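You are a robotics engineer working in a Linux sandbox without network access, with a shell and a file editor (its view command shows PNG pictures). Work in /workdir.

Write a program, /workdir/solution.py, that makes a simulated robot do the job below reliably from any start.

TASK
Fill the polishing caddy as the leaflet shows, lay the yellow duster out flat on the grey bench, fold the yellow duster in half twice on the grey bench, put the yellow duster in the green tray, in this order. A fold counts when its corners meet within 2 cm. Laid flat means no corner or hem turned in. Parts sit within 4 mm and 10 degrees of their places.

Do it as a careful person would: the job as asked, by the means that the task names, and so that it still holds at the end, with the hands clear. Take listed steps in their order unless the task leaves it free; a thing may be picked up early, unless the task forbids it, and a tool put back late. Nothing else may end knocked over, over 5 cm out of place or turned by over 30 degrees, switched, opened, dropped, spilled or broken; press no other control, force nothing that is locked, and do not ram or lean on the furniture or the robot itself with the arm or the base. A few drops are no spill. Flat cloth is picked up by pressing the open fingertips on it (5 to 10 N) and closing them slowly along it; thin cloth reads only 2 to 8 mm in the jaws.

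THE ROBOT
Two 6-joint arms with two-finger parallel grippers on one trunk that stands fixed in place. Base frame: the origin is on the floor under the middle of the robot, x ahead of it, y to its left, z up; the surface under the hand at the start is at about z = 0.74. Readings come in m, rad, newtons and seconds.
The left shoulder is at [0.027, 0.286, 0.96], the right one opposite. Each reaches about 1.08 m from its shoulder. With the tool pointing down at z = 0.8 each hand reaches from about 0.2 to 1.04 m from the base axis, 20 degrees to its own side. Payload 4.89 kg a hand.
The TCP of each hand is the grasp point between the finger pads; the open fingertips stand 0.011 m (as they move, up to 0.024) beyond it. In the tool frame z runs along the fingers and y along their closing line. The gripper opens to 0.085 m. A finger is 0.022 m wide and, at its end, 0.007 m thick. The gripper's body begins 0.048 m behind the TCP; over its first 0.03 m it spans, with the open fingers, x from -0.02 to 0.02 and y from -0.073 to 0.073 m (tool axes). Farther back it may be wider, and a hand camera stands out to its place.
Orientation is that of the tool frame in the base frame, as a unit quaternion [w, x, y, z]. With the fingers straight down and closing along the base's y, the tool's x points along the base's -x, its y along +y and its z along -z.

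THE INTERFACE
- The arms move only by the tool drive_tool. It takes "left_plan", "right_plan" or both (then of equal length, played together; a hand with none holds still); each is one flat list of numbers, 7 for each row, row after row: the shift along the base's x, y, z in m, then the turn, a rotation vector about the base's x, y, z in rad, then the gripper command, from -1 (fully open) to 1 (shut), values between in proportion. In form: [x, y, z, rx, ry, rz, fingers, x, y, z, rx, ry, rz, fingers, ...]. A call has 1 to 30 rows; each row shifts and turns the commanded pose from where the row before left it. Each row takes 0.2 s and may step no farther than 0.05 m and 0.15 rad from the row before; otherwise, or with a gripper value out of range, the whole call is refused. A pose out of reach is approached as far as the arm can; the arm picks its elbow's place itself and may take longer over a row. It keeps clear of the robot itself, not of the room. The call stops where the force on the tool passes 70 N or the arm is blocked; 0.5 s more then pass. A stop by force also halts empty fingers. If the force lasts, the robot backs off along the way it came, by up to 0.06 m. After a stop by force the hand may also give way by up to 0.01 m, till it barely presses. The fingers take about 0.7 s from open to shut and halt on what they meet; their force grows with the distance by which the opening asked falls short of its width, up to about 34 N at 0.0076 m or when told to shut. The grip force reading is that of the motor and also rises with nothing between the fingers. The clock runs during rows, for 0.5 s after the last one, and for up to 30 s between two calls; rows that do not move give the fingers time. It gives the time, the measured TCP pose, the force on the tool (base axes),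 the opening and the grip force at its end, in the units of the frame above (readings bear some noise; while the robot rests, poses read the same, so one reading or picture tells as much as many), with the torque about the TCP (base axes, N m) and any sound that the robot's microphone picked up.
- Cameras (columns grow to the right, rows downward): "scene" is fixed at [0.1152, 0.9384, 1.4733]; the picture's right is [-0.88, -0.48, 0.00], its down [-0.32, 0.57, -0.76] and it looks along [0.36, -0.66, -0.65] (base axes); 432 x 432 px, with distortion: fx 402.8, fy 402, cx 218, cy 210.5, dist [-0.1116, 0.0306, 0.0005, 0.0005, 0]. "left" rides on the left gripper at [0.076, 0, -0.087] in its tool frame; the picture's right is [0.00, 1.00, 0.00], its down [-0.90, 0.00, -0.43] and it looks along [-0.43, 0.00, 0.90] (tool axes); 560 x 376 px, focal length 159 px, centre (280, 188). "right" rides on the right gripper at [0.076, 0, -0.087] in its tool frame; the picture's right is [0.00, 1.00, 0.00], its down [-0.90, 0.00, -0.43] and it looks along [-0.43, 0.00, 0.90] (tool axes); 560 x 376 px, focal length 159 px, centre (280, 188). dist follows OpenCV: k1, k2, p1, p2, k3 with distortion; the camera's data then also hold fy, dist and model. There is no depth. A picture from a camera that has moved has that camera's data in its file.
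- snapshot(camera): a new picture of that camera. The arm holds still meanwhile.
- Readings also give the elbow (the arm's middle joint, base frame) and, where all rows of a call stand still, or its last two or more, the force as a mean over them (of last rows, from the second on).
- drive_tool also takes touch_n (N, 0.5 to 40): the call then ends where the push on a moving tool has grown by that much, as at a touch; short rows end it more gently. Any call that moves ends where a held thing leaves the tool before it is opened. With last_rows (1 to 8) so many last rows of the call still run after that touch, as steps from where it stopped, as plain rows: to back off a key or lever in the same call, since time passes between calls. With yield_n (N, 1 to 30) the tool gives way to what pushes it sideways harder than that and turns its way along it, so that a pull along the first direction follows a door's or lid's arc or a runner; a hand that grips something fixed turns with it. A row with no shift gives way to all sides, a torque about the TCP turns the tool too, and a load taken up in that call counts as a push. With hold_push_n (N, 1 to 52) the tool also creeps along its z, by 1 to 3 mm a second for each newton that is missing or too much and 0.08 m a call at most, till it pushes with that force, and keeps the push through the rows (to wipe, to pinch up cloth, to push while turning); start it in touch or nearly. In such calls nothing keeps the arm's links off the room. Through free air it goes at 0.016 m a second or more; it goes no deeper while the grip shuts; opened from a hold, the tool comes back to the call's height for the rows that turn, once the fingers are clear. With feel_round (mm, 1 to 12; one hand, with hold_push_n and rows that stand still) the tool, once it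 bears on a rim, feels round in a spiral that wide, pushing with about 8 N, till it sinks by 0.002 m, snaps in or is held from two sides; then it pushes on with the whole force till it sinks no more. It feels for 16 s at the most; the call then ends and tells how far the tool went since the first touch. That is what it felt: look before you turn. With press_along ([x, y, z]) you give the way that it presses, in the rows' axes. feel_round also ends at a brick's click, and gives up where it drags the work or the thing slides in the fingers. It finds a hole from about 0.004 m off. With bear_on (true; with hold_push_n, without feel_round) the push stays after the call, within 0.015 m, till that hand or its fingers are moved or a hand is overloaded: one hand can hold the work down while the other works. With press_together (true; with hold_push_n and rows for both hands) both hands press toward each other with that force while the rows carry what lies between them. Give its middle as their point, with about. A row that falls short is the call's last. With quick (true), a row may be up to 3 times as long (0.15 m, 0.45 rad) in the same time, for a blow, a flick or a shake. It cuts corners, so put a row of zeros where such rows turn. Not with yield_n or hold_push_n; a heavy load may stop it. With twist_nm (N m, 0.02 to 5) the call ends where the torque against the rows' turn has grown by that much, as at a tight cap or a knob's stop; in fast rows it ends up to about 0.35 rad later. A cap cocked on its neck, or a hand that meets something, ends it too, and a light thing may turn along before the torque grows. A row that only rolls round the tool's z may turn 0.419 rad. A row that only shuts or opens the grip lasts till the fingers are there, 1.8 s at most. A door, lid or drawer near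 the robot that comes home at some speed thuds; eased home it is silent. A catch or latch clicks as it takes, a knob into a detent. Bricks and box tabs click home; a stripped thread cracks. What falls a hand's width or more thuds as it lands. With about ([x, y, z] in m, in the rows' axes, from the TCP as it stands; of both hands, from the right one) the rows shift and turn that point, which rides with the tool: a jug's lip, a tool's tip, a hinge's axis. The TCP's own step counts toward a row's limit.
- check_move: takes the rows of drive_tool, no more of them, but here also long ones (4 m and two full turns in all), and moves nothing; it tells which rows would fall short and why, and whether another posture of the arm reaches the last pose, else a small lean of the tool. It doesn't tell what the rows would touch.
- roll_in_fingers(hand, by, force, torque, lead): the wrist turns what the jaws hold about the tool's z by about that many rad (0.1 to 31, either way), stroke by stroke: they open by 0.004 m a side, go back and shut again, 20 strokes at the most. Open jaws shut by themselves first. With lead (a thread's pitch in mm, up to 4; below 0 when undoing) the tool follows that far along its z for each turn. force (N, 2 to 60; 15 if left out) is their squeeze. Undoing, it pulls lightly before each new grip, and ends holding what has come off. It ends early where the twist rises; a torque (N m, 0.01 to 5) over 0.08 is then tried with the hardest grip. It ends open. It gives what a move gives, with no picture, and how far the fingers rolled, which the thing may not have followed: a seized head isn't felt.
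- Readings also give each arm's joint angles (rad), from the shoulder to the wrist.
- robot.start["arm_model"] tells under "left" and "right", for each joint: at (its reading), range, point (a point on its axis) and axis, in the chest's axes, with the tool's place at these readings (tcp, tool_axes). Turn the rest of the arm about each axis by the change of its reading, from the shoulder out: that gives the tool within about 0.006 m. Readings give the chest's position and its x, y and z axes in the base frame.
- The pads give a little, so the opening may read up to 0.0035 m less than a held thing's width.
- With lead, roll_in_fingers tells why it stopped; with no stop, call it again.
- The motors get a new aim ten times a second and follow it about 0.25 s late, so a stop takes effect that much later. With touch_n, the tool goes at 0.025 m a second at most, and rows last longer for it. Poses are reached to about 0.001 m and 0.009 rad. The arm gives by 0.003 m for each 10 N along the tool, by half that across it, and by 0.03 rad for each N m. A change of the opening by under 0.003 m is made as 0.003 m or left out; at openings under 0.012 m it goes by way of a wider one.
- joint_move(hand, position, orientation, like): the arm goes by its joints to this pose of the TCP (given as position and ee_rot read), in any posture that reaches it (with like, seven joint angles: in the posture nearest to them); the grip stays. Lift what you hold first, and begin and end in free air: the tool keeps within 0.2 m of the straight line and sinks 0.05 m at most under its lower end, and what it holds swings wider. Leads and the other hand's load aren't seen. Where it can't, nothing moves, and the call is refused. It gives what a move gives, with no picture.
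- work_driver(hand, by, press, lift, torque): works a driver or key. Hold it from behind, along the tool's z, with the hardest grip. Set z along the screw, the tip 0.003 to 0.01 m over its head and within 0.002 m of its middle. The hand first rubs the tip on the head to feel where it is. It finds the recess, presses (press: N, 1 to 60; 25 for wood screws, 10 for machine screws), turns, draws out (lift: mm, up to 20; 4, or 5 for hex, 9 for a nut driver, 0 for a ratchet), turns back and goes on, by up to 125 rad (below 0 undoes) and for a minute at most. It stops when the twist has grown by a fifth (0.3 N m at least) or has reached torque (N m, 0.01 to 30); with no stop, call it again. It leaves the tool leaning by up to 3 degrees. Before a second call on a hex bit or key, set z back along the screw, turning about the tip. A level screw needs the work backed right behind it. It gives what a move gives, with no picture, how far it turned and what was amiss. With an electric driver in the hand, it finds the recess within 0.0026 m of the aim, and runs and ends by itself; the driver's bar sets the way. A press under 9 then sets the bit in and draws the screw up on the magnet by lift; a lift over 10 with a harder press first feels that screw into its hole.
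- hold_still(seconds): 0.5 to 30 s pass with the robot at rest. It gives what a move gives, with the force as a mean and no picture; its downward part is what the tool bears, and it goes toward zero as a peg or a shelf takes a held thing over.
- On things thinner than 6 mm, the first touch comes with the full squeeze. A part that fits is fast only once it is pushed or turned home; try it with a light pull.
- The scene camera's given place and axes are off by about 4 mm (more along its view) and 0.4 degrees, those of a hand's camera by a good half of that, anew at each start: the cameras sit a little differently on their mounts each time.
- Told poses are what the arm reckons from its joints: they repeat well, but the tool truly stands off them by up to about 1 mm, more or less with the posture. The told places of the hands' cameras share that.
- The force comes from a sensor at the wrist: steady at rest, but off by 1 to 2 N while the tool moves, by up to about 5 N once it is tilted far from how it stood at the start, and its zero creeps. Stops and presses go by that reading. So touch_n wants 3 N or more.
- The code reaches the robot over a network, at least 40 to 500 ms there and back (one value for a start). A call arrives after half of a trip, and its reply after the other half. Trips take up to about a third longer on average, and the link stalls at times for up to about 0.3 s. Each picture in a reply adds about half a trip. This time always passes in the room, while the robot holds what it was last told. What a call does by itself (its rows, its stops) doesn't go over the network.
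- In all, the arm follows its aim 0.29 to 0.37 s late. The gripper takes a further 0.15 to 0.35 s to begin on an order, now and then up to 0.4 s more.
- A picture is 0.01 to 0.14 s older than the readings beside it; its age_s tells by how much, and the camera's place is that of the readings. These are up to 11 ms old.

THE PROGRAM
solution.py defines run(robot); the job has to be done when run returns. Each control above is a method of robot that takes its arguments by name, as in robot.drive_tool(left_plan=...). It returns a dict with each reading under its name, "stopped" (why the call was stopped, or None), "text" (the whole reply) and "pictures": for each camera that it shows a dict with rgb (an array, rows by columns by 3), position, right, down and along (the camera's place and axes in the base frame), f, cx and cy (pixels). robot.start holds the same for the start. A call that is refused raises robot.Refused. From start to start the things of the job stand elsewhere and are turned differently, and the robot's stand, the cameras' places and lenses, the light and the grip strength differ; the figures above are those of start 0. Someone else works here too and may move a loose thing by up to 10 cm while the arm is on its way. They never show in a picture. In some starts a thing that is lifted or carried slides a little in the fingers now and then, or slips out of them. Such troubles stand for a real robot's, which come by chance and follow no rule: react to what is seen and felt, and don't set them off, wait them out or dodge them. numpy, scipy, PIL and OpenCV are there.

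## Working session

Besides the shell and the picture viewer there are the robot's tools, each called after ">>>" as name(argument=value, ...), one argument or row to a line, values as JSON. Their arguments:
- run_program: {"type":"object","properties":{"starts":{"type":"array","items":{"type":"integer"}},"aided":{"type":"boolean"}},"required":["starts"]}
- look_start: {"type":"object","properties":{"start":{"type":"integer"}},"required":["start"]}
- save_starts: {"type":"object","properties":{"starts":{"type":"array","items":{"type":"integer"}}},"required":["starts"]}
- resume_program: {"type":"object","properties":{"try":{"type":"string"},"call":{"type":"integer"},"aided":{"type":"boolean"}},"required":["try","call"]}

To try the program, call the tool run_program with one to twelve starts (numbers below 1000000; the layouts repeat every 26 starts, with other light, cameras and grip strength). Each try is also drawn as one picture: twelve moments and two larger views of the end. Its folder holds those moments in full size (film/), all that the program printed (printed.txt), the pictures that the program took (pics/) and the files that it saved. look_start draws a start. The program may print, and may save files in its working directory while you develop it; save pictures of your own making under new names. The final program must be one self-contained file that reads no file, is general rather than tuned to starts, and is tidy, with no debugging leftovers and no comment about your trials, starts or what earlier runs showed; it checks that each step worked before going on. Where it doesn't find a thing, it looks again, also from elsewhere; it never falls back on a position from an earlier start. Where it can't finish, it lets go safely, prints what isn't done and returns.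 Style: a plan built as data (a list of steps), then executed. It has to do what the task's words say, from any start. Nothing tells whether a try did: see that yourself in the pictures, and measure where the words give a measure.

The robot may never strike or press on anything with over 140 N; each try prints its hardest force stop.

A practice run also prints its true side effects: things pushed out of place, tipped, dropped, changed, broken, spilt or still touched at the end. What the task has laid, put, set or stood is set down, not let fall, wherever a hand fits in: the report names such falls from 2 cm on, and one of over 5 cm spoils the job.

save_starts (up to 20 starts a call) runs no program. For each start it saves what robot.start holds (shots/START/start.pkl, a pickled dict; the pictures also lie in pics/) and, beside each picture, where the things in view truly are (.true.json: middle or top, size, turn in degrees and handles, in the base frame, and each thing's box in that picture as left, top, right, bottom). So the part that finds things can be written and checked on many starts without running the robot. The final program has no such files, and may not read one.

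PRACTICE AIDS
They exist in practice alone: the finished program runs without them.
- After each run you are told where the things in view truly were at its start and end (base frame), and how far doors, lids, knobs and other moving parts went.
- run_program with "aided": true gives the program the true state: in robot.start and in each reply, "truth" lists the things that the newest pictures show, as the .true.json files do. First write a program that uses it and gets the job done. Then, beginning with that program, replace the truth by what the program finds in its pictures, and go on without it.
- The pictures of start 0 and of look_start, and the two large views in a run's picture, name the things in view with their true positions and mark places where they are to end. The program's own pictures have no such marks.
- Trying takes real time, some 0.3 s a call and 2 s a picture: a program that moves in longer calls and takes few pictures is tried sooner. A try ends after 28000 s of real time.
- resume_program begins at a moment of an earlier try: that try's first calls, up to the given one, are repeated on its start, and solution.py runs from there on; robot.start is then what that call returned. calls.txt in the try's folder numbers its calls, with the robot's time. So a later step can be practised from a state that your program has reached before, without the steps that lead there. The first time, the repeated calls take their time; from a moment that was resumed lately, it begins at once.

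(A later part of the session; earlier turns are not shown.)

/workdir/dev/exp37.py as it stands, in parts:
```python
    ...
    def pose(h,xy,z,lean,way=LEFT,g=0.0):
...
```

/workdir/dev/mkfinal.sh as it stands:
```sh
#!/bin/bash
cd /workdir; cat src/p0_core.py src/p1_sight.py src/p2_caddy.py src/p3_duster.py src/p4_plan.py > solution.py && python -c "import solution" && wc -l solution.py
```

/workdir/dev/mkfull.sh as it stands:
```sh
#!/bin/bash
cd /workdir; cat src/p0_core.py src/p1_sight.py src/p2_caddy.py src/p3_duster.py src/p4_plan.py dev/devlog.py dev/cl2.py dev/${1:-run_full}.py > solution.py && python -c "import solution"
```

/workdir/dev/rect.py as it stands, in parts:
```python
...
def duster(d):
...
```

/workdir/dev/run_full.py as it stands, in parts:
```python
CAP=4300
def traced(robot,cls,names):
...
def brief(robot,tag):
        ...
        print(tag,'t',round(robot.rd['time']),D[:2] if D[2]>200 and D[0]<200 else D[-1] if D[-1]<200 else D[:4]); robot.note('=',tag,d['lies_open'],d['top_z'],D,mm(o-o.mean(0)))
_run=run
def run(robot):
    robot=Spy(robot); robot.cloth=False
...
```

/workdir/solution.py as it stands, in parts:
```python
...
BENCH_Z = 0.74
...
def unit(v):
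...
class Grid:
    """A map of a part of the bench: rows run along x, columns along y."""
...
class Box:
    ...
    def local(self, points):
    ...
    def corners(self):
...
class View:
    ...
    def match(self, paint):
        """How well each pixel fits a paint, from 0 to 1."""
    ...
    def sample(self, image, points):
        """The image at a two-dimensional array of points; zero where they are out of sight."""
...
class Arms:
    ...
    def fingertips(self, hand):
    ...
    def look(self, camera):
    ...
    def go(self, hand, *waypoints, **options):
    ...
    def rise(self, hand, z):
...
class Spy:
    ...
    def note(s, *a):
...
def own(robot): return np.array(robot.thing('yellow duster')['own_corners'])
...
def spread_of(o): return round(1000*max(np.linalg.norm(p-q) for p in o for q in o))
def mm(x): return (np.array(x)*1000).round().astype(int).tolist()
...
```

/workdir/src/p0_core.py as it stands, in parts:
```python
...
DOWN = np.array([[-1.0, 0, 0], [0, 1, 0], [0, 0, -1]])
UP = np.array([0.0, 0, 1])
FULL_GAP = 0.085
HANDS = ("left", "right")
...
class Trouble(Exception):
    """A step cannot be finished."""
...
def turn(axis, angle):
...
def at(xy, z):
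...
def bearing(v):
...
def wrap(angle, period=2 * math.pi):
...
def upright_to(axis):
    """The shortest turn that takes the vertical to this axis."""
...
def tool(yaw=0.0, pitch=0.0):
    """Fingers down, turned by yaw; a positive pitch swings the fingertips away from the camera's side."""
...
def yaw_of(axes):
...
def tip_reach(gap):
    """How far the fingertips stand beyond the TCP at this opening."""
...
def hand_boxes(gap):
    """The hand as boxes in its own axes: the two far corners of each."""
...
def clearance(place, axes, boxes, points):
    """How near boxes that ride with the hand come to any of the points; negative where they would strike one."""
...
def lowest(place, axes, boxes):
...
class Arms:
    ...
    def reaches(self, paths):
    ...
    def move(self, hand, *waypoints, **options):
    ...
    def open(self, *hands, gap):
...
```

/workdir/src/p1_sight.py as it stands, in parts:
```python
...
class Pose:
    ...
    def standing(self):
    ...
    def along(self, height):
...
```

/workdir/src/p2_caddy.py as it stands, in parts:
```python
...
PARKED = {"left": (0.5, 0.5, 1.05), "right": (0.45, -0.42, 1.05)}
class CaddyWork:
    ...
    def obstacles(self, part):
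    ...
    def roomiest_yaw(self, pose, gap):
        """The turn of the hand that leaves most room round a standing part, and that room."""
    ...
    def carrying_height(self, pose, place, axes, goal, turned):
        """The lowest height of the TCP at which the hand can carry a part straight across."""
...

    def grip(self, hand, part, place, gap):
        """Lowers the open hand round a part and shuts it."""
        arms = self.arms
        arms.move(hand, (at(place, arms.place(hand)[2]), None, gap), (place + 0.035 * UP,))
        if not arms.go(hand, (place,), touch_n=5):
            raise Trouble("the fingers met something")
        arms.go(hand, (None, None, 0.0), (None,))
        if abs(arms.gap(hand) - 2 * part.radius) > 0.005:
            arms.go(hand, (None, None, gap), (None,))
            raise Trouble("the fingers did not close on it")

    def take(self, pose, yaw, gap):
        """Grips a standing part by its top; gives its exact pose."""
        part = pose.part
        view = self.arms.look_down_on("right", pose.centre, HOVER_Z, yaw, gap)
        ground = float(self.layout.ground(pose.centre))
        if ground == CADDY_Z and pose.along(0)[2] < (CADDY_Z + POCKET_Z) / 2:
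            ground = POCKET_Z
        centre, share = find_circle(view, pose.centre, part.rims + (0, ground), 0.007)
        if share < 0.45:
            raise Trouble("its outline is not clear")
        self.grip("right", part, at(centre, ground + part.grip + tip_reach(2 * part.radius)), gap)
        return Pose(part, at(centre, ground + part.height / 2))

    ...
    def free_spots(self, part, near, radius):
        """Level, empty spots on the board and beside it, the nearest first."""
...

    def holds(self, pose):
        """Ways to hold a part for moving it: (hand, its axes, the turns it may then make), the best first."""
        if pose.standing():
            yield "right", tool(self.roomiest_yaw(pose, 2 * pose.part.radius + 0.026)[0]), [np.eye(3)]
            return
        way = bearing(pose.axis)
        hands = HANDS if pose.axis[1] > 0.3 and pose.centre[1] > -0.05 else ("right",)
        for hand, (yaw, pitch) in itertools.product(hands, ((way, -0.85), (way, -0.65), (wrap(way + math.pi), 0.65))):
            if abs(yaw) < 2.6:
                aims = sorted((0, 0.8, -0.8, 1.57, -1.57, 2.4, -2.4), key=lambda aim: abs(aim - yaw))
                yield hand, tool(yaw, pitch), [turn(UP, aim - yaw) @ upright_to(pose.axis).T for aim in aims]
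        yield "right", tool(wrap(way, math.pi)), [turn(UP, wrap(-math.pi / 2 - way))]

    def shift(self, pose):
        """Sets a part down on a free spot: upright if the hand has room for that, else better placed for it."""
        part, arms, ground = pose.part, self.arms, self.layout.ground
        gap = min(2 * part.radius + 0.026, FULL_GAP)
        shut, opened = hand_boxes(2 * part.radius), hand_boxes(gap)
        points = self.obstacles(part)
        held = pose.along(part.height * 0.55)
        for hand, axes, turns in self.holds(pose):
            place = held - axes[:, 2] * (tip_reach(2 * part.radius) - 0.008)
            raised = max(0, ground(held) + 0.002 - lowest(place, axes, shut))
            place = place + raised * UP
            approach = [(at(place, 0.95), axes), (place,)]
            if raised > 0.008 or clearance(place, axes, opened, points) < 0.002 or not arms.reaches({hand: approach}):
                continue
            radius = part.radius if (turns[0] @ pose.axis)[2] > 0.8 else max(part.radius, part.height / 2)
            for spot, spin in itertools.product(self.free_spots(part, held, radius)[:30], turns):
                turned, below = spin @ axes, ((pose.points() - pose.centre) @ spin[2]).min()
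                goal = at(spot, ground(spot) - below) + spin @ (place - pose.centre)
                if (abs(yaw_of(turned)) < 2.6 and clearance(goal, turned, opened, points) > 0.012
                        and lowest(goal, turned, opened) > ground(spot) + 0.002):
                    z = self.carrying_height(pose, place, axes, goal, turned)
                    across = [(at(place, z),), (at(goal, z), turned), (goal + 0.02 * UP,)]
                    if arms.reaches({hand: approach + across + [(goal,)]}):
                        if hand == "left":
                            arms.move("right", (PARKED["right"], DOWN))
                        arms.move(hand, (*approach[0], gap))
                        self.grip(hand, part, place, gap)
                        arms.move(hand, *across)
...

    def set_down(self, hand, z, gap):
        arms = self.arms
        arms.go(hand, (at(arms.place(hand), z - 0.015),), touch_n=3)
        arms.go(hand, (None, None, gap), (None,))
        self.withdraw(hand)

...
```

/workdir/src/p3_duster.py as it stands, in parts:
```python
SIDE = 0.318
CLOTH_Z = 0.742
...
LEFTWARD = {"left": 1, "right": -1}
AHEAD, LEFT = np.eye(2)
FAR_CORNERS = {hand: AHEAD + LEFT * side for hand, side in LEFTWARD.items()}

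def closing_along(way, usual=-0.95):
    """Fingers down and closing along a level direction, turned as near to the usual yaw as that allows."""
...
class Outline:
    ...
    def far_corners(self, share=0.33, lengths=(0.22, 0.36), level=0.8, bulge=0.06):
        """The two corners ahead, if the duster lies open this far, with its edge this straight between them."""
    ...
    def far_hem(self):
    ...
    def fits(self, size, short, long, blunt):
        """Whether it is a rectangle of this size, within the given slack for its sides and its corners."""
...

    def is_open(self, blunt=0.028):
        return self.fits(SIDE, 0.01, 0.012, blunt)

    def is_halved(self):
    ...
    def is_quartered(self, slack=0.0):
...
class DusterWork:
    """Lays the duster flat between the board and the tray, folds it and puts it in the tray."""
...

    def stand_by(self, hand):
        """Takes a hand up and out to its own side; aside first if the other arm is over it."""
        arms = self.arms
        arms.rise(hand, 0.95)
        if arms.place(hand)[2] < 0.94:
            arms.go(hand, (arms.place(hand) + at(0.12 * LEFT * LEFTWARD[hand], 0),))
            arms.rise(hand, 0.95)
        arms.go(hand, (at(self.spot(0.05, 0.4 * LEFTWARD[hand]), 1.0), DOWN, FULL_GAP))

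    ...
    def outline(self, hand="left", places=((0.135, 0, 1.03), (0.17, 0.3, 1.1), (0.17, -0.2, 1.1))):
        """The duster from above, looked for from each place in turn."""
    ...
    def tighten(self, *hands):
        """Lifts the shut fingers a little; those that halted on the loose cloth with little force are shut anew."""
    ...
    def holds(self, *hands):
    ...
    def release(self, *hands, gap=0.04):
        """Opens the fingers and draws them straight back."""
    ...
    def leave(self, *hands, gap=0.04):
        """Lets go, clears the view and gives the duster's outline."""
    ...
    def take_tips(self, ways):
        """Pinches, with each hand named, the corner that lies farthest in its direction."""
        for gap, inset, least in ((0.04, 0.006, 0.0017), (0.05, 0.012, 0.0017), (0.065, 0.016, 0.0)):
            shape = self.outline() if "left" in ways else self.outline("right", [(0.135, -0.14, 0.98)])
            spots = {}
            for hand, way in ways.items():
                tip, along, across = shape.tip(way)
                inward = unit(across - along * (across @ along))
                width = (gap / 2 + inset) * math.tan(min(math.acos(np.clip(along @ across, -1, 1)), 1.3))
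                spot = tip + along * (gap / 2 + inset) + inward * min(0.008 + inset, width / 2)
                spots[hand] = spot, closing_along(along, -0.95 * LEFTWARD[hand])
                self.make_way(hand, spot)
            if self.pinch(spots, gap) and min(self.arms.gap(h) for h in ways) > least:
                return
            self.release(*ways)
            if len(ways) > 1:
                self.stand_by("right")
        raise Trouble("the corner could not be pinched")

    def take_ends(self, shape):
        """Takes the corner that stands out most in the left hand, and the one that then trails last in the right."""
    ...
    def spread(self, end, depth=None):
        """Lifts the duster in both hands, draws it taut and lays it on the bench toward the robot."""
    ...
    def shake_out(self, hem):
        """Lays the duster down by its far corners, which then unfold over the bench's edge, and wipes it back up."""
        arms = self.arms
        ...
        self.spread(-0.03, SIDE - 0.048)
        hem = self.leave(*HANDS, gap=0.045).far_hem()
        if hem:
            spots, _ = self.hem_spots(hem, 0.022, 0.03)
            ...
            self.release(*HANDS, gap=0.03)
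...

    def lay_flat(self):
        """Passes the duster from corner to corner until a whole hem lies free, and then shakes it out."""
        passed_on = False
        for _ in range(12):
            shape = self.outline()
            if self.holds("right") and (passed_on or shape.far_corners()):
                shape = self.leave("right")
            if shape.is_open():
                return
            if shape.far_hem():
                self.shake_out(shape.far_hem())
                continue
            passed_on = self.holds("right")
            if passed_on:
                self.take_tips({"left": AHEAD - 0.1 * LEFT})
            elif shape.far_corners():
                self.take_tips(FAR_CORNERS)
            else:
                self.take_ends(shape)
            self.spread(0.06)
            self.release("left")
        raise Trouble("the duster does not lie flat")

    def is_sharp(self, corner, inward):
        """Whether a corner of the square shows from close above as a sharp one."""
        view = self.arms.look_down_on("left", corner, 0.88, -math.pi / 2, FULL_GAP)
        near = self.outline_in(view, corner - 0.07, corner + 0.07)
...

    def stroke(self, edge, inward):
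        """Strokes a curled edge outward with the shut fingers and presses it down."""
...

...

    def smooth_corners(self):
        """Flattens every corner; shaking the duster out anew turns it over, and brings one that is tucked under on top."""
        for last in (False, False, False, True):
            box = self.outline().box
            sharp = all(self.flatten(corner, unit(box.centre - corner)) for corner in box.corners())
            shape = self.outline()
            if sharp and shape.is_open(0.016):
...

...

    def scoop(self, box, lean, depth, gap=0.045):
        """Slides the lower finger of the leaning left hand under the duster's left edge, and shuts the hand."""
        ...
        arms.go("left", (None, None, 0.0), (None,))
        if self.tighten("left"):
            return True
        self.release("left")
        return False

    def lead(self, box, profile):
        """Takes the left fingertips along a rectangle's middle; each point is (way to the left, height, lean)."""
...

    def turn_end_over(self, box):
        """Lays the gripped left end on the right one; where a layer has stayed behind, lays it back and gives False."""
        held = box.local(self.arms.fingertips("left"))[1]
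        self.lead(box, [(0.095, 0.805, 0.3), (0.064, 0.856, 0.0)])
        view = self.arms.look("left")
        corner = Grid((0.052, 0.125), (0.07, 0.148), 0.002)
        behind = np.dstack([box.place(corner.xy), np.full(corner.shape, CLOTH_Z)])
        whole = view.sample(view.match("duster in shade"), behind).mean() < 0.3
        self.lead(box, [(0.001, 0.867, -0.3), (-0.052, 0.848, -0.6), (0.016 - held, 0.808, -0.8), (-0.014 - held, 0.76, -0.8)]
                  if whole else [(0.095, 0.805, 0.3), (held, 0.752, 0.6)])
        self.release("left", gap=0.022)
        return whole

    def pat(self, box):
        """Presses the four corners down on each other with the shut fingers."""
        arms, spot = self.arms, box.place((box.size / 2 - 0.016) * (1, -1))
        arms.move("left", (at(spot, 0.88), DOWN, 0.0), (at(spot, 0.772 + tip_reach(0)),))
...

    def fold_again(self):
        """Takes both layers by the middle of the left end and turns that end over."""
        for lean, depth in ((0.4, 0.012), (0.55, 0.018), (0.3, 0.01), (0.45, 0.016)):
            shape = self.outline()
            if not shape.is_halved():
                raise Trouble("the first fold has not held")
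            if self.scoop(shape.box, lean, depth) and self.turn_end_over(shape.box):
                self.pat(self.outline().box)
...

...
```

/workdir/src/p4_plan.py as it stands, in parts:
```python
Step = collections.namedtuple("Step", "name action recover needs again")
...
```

View /workdir/runs/078_start29/film.png

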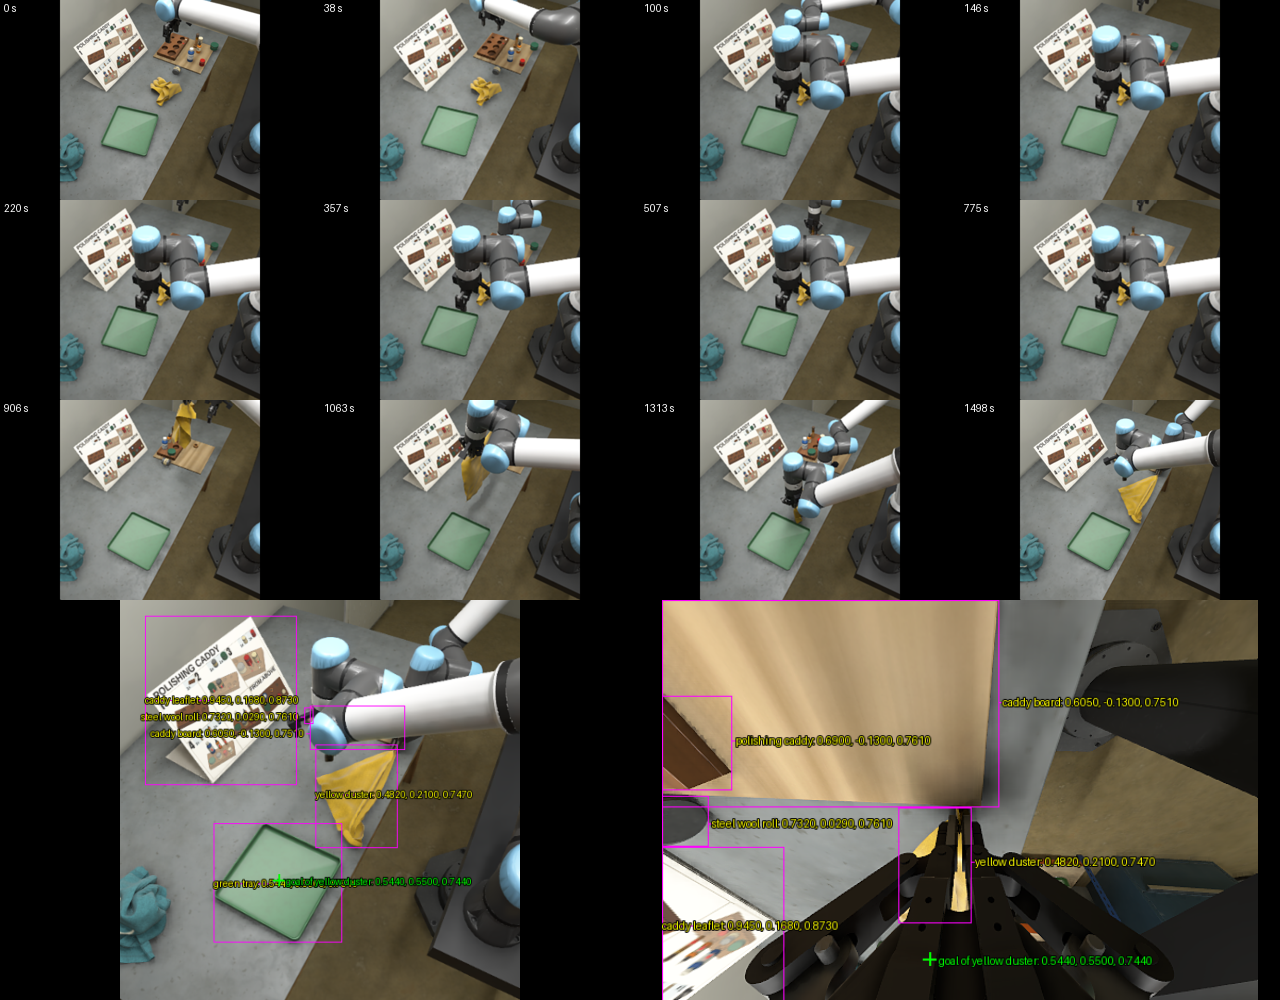

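```bash
cd /workdir; cp src/p2_caddy.py dev/p2_run078.py; cp src/p3_duster.py dev/p3_run078.py; python - <<'E'
import re
p='src/p2_caddy.py'; s=open(p).read()
def rep(a,b,n=1):
    global s
    assert s.count(a)==n,(a,s.count(a)); s=s.replace(a,b)
rep('''    def grip(self, hand, part, place, gap):
        """Lowers the open hand round a part and shuts it."""''','''    def grip(self, hand, width, place, gap):
        """Lowers the open hand round a part of this width and shuts it."""''')
rep("abs(arms.gap(hand) - 2 * part.radius) > 0.005","abs(arms.gap(hand) - width) > 0.005")
rep('self.grip("right", part, at(centre','self.grip("right", 2 * part.radius, at(centre')
a=s.index("    def holds(self, pose):"); b=s.index("    def set_down(")
s=s[:a]+'''    def holds(self, pose):
        """Ways to hold a part for moving it, the best first: (hand, its axes, the width held, the turns it may make)."""
        width, way = 2 * pose.part.radius, bearing(pose.axis)
        if pose.standing():
            yield "right", tool(self.roomiest_yaw(pose, width + 0.026)[0]), width, [np.eye(3)]
            return
        hands = HANDS if pose.axis[1] > 0.3 and pose.centre[1] > -0.05 else ("right",)
        for hand, (yaw, pitch) in itertools.product(hands, ((way, -0.85), (way, -0.65), (wrap(way + math.pi), 0.65))):
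            if abs(yaw) < 2.6:
                aims = sorted((0, 0.8, -0.8, 1.57, -1.57, 2.4, -2.4), key=lambda aim: abs(aim - yaw))
                yield hand, tool(yaw, pitch), width, [turn(UP, aim - yaw) @ upright_to(pose.axis).T for aim in aims]
        level_turns = [turn(UP, wrap(-math.pi / 2 - way)), np.eye(3)]
        yield "right", tool(wrap(way, math.pi)), width, level_turns
        if pose.part.height < 0.065:
            yield "right", tool(wrap(way + math.pi / 2, math.pi)), pose.part.height, level_turns

    def shift(self, pose):
        """Sets a part down on a free spot: upright if the hand has room for that, else better placed for it."""
        part, arms, ground = pose.part, self.arms, self.layout.ground
        points = self.obstacles(part)
        held = pose.along(part.height * 0.55)
        for play, (hand, axes, width, turns) in itertools.product((0.026, 0.012), self.holds(pose)):
            gap = min(width + play, FULL_GAP)
            opened = hand_boxes(gap)
            place = held - axes[:, 2] * (tip_reach(width) - 0.008)
            floor = ground(held + np.outer((-1, 0, 1), axes[:, 1] * gap / 2)).max()
            raised = max(0, floor + 0.002 - lowest(place, axes, hand_boxes(width)))
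            place = place + raised * UP
            approach = [(at(place, 0.95), axes), (place,)]
            if raised > 0.011 or clearance(place, axes, opened, points) < 0.002 or not arms.reaches({hand: approach}):
                continue
            radius = part.radius if (turns[0] @ pose.axis)[2] > 0.8 else max(part.radius, part.height / 2)
            out_of_reach = collections.Counter()
            for spot, (index, spin) in itertools.product(self.free_spots(part, held, radius)[:30], enumerate(turns)):
                turned, below = spin @ axes, ((pose.points() - pose.centre) @ spin[2]).min()
                goal = at(spot, ground(spot) - below) + spin @ (place - pose.centre)
                if (out_of_reach[index] > 5 or abs(yaw_of(turned)) > 2.6 or clearance(goal, turned, opened, points) < 0.012
                        or lowest(goal, turned, opened) < ground(spot) + 0.002):
                    continue
                z = self.carrying_height(pose, place, axes, goal, turned)
                across = [(at(place, z),), (at(goal, z), turned), (goal + 0.02 * UP,)]
                if arms.reaches({hand: approach + across + [(goal,)]}):
                    if hand == "left":
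                        arms.move("right", (PARKED["right"], DOWN))
                    arms.move(hand, (*approach[0], gap))
                    self.grip(hand, width, place, gap)
                    arms.move(hand, *across)
                    self.set_down(hand, goal[2], gap)
                    return
                out_of_reach[index] += 1
        raise Trouble("there is no room to move it")

'''+s[b:]
open(p,'w').write(s)
E
grep -n "def ground" -A8 src/p1_sight.py; grep -n "Part(" src/p1_sight.py | cut -c1-200; grep -n "def standing" -B8 -A14 src/p1_sight.py
```

```text
176:    def ground(self, points):
177-        """The height of what a part would stand on."""
178-        return np.select([self.caddy.outside(points) < 0, self.board.outside(points) < 0.01], [CADDY_Z, BOARD_Z], BENCH_Z)
179-
180-    def background(self, view):
181-        """How well each pixel fits what lies behind the parts there."""
182-        if view.behind is None:
183-            caddy = np.minimum(*(self.caddy.outside(view.on_plane(view.pixels, z)) for z in (CADDY_Z, BOARD_Z)))
184-            board = self.board.outside(view.on_plane(view.pixels, BOARD_Z))
111:TIN = Part("wax tin", [(36, 26, "green")], "metal", (-25, 80, 26.9), 21, [(26, 35)])
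112:WOOL = Part("steel wool", [(15, 21, "steel"), (36.5, 21, "paper"), (48, 21, "steel")], "steel",
114:CREAM = Part("cream pot", [(3, 16, "metal"), (30, 16, "cream"), (33.5, 16, "metal"), (41, 16, "cream")], "metal",
116:RED = Part("red pot", [(3, 16, "metal"), (30, 16, "red"), (33.5, 16, "metal"), (41, 16, "red")], "metal",
118:BRUSH = Part("brush", [(66, 9, "handle"), (84, 8.5, "brass"), (104, 9.5, "bristle")], "handle",
120:OIL = Part("oil bottle", [(20, 14, "orange"), (51, 14, "white"), (62, 14, "orange"), (74, 7.5, "black"),
122:POLISH = Part("polish bottle", [(19.5, 19, "blue"), (62.5, 19, "white"), (76, 19, "blue"), (82, 11, "blue"),
93-
94-
95-class Pose:
96-    """Where a part is: its middle and the direction of its top."""
97-
98-    def __init__(self, part, centre, axis=UP, fit=1.0):
99-        self.part, self.centre, self.axis, self.fit = part, np.array(centre, float), unit(axis), fit
100-
101:    def standing(self):
102-        return self.axis[2] > 0.8
103-
104-    def along(self, height):
105-        return self.centre + self.axis * (height - self.part.height / 2)
106-
107-    def points(self):
108-        return self.centre + self.part.coarse[0] @ upright_to(self.axis).T
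109-
110-
111-TIN = Part("wax tin", [(36, 26, "green")], "metal", (-25, 80, 26.9), 21, [(26, 35)])
112-WOOL = Part("steel wool", [(15, 21, "steel"), (36.5, 21, "paper"), (48, 21, "steel")], "steel",
113-            (-25, 13, 21.9), 25, [(21, 47)])
114-CREAM = Part("cream pot", [(3, 16, "metal"), (30, 16, "cream"), (33.5, 16, "metal"), (41, 16, "cream")], "metal",
115-             (-25, -89, 16.8), 23, [(16, 40)])
```

```bash
cd /workdir; sed -i 's/if raised > 0.011 or/if raised > 0.008 or/' src/p2_caddy.py; python - <<'E'
p='src/p3_duster.py'; s=open(p).read()
def rep(a,b,n=1):
    global s
    assert s.count(a)==n,(a,s.count(a)); s=s.replace(a,b)
# standing by
rep('''    def stand_by(self, hand):
''','''    def stand_by(self, hand, ahead=0.05, aside=0.4):
''')
rep("self.spot(0.05, 0.4 * LEFTWARD[hand]), 1.0)","self.spot(ahead, aside * LEFTWARD[hand]), 1.0)")
# lay flat: the rounds end with nothing held, and a hand in the way only lets go
a=s.index("    def lay_flat(self):"); b=s.index("    def is_sharp(")
s=s[:a]+'''    def lay_flat(self):
        """Passes the duster from corner to corner until a whole hem lies free, and then shakes it out."""
        passed_on = False
        for rounds_left in range(16, -1, -1):
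            shape = self.outline()
            if self.holds("right") and (passed_on or shape.far_corners() or not rounds_left):
                shape = self.leave("right")
            if shape.is_open():
                return
            if not rounds_left:
                break
            if shape.far_hem():
                self.shake_out(shape.far_hem())
                continue
            passed_on = self.holds("right")
            if passed_on:
                self.take_tips({"left": AHEAD - 0.1 * LEFT})
            elif shape.far_corners():
                self.take_tips(FAR_CORNERS)
            else:
                self.take_ends(shape)
            self.spread(0.06)
            self.release("left")
        raise Trouble("the duster does not lie flat")

'''+s[b:]
rep("def is_open(self, blunt=0.028):","def is_open(self, blunt=0.04):")
rep('''        hem = self.leave(*HANDS, gap=0.045).far_hem()
''','''        hem = self.leave(*HANDS, gap=0.045).far_corners(0.57, (0.22, 0.34), 0.88, 0.035)
''')
a=s.index("    def stroke(self"); b=s.index("    def smooth_corners(")
s=s[:a]+'''    def stroke(self, edge, inward, depth):
        """Strokes a curled edge outward with the shut fingers and presses it down."""
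        arms, z, start = self.arms, BENCH_Z + 0.007 + tip_reach(0), edge + max(0.055, 0.025 + 2 * depth) * inward
        arms.move("left", (at(start, 0.88), DOWN, 0.0), (at(start, z),))
        arms.go("left", (at(edge + 0.014 * inward, z),), step=0.015)
        arms.go("left", (at(edge + 0.014 * inward, z - 0.012),), touch_n=4)
        arms.rise("left", 0.88)

    def stretch(self, edge, inward, depth):
        """Presses the fingers on the cloth and opens them, so that one holds it while the other wipes over a curled edge."""
        arms, length = self.arms, np.clip(0.018 + 2 * depth, 0.048, 0.08)
        start = edge + length * inward
        arms.move("left", (at(start, 0.88), closing_along(inward), 0.0), (at(start, 0.762 + tip_reach(0)),))
        arms.go("left", (at(start, 0.755),), touch_n=3)
        z = arms.place("left")[2]
        wipe = [(at(start - inward * gap / 2, z), None, gap) for gap in np.arange(0.008, length + 0.002, 0.008)]
        arms.go("left", (None,), (None,), *wipe, (None,), (None,), hold_push_n=7)
        arms.rise("left", 0.88)

    def flatten(self, shape, corner):
        """Works on a corner until it is sharp; False if it stays curled."""
        inward, depth = unit(shape.box.centre - corner), np.linalg.norm(shape.edge - corner, axis=1).min()
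        for remedy in (self.stroke, self.stretch):
            if depth < 0.016 and self.is_sharp(corner, inward):
                return True
            remedy(corner, inward, depth)
            depth = np.linalg.norm(self.outline().edge - corner, axis=1).min()
        return depth < 0.016 and self.is_sharp(corner, inward)

'''+s[b:]
rep('''            box = self.outline().box
            sharp = all(self.flatten(corner, unit(box.centre - corner)) for corner in box.corners())
''','''            shape = self.outline()
            sharp = all(self.flatten(shape, corner) for corner in shape.box.corners())
''')
rep('''        if self.tighten("left"):
            return True
        self.release("left")
        return False

    def lead(''','''        if self.tighten("left") and 0.0021 < arms.gap("left") < 0.008:
            return True
        self.release("left")
        return False

    def lead(''')
rep("def scoop(self, box, lean, depth, gap=0.045):","def scoop(self, box, lean, depth, gap=0.04):")
a=s.index("    def turn_end_over("); b=s.index("    def pat(")
s=s[:a]+'''    def turn_end_over(self, box):
        """Lays the gripped left end on the right one; where a layer has stayed behind, lays it back and gives False."""
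        held = box.local(self.arms.fingertips("left"))[1]
        arc = [(held * across, CLOTH_Z + held * up, lean)
               for across, up, lean in ((0.8, 0.53, 0.3), (0.53, 0.95, 0.0), (0.0, 1.04, -0.3), (-0.43, 0.88, -0.6))]
        self.lead(box, arc[:2])
        view = self.arms.look("left")
        corner = Grid((0.052, 0.125), (0.07, 0.148), 0.002)
        behind = np.dstack([box.place(corner.xy), np.full(corner.shape, CLOTH_Z)])
        whole = view.sample(view.match("duster in shade"), behind).mean() < 0.3
        self.lead(box, arc[2:] + [(0.016 - held, 0.805, -0.8), (-0.014 - held, 0.76, -0.8)]
                  if whole else [arc[0], (held + 0.008, 0.752, 0.6)])
        self.release("left", gap=0.022)
        return whole

'''+s[b:]
rep('''        for lean, depth in ((0.4, 0.012), (0.55, 0.018), (0.3, 0.01), (0.45, 0.016)):
            shape = self.outline()
            if not shape.is_halved():
                raise Trouble("the first fold has not held")
''','''        self.stand_by("right", -0.03, 0.56)
        for lean, depth in SCOOPS:
            shape = self.outline()
            if not shape.fits((SIDE / 2, SIDE), 0.012, (0.009, 0.012), 0.025):
                raise Trouble("the first fold has not held")
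''')
rep("FAR_CORNERS = {","SCOOPS = ((0.28, 0.022), (0.5, 0.022), (0.35, 0.028))\nFAR_CORNERS = {")
open(p,'w').write(s)
E
cat > dev/run_var.py <<'E'
exec(open('/workdir/dev/run_full.py').read()) if False else None
E
python - <<'E'
s=open('/workdir/dev/run_full.py').read()
s=s.replace("_run=run\n",'''START=int(os.getcwd().split('start')[-1]) if 'start' in os.getcwd() else 0
cycle=[START]
def fold_again(self):
    global SCOOPS
    robot=self.arms.robot; cycle[0]+=1
    SCOOPS=((0.28,0.022),(0.5,0.022),(0.35,0.028)) if cycle[0]%2 else ((0.5,0.022),(0.28,0.022),(0.35,0.028))
    self.stand_by("right", -0.03, 0.56)
    for lean, depth in SCOOPS:
        shape = self.outline()
        if not shape.fits((SIDE / 2, SIDE), 0.012, (0.009, 0.012), 0.025):
            raise Trouble("the first fold has not held")
        robot.note('scoop with',lean,depth)
        if self.scoop(shape.box, lean, depth) and self.turn_end_over(shape.box):
            s=self.outline(); brief(robot,f'flip{lean}')
            self.pat(s.box); s=self.outline(); brief(robot,f'pat q={s.is_quartered()} {mm(s.box.size)}')
            o=own(robot)
            if spread_of(o)>19:
                edge=s.box.place((0,-s.box.size[1]/2))
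                self.stroke(edge,s.box.axes[1],0.02); s=self.outline(); brief(robot,f'stroke q={s.is_quartered()} {mm(s.box.size)}')
            if not s.is_quartered() or spread_of(own(robot))>24:
                raise Trouble("the second fold is not even")
            return
    raise Trouble("both layers could not be gripped")
DusterWork.fold_again=fold_again
_plan=plan
def plan(caddy,duster):
    def more():
        if _time.time()-caddy.arms.robot.t0<CAP-1000: raise Trouble('dev: once more')
    steps=_plan(caddy,duster)
    return steps[:-3]+[Step('more',more,duster.let_go,'put the duster in the tray','make room on the bench')]+steps[-3:]
_run=run
''').replace("CAP=4300","CAP=4200")
open('/workdir/dev/run_var.py','w').write(s)
E
bash dev/mkfull.sh run_var && python -m pyflakes solution.py 2>/dev/null | head; cat dev/mkfinal.sh
```

```text
#!/bin/bash
cd /workdir; cat src/p0_core.py src/p1_sight.py src/p2_caddy.py src/p3_duster.py src/p4_plan.py > solution.py && python -c "import solution" && wc -l solution.py
```

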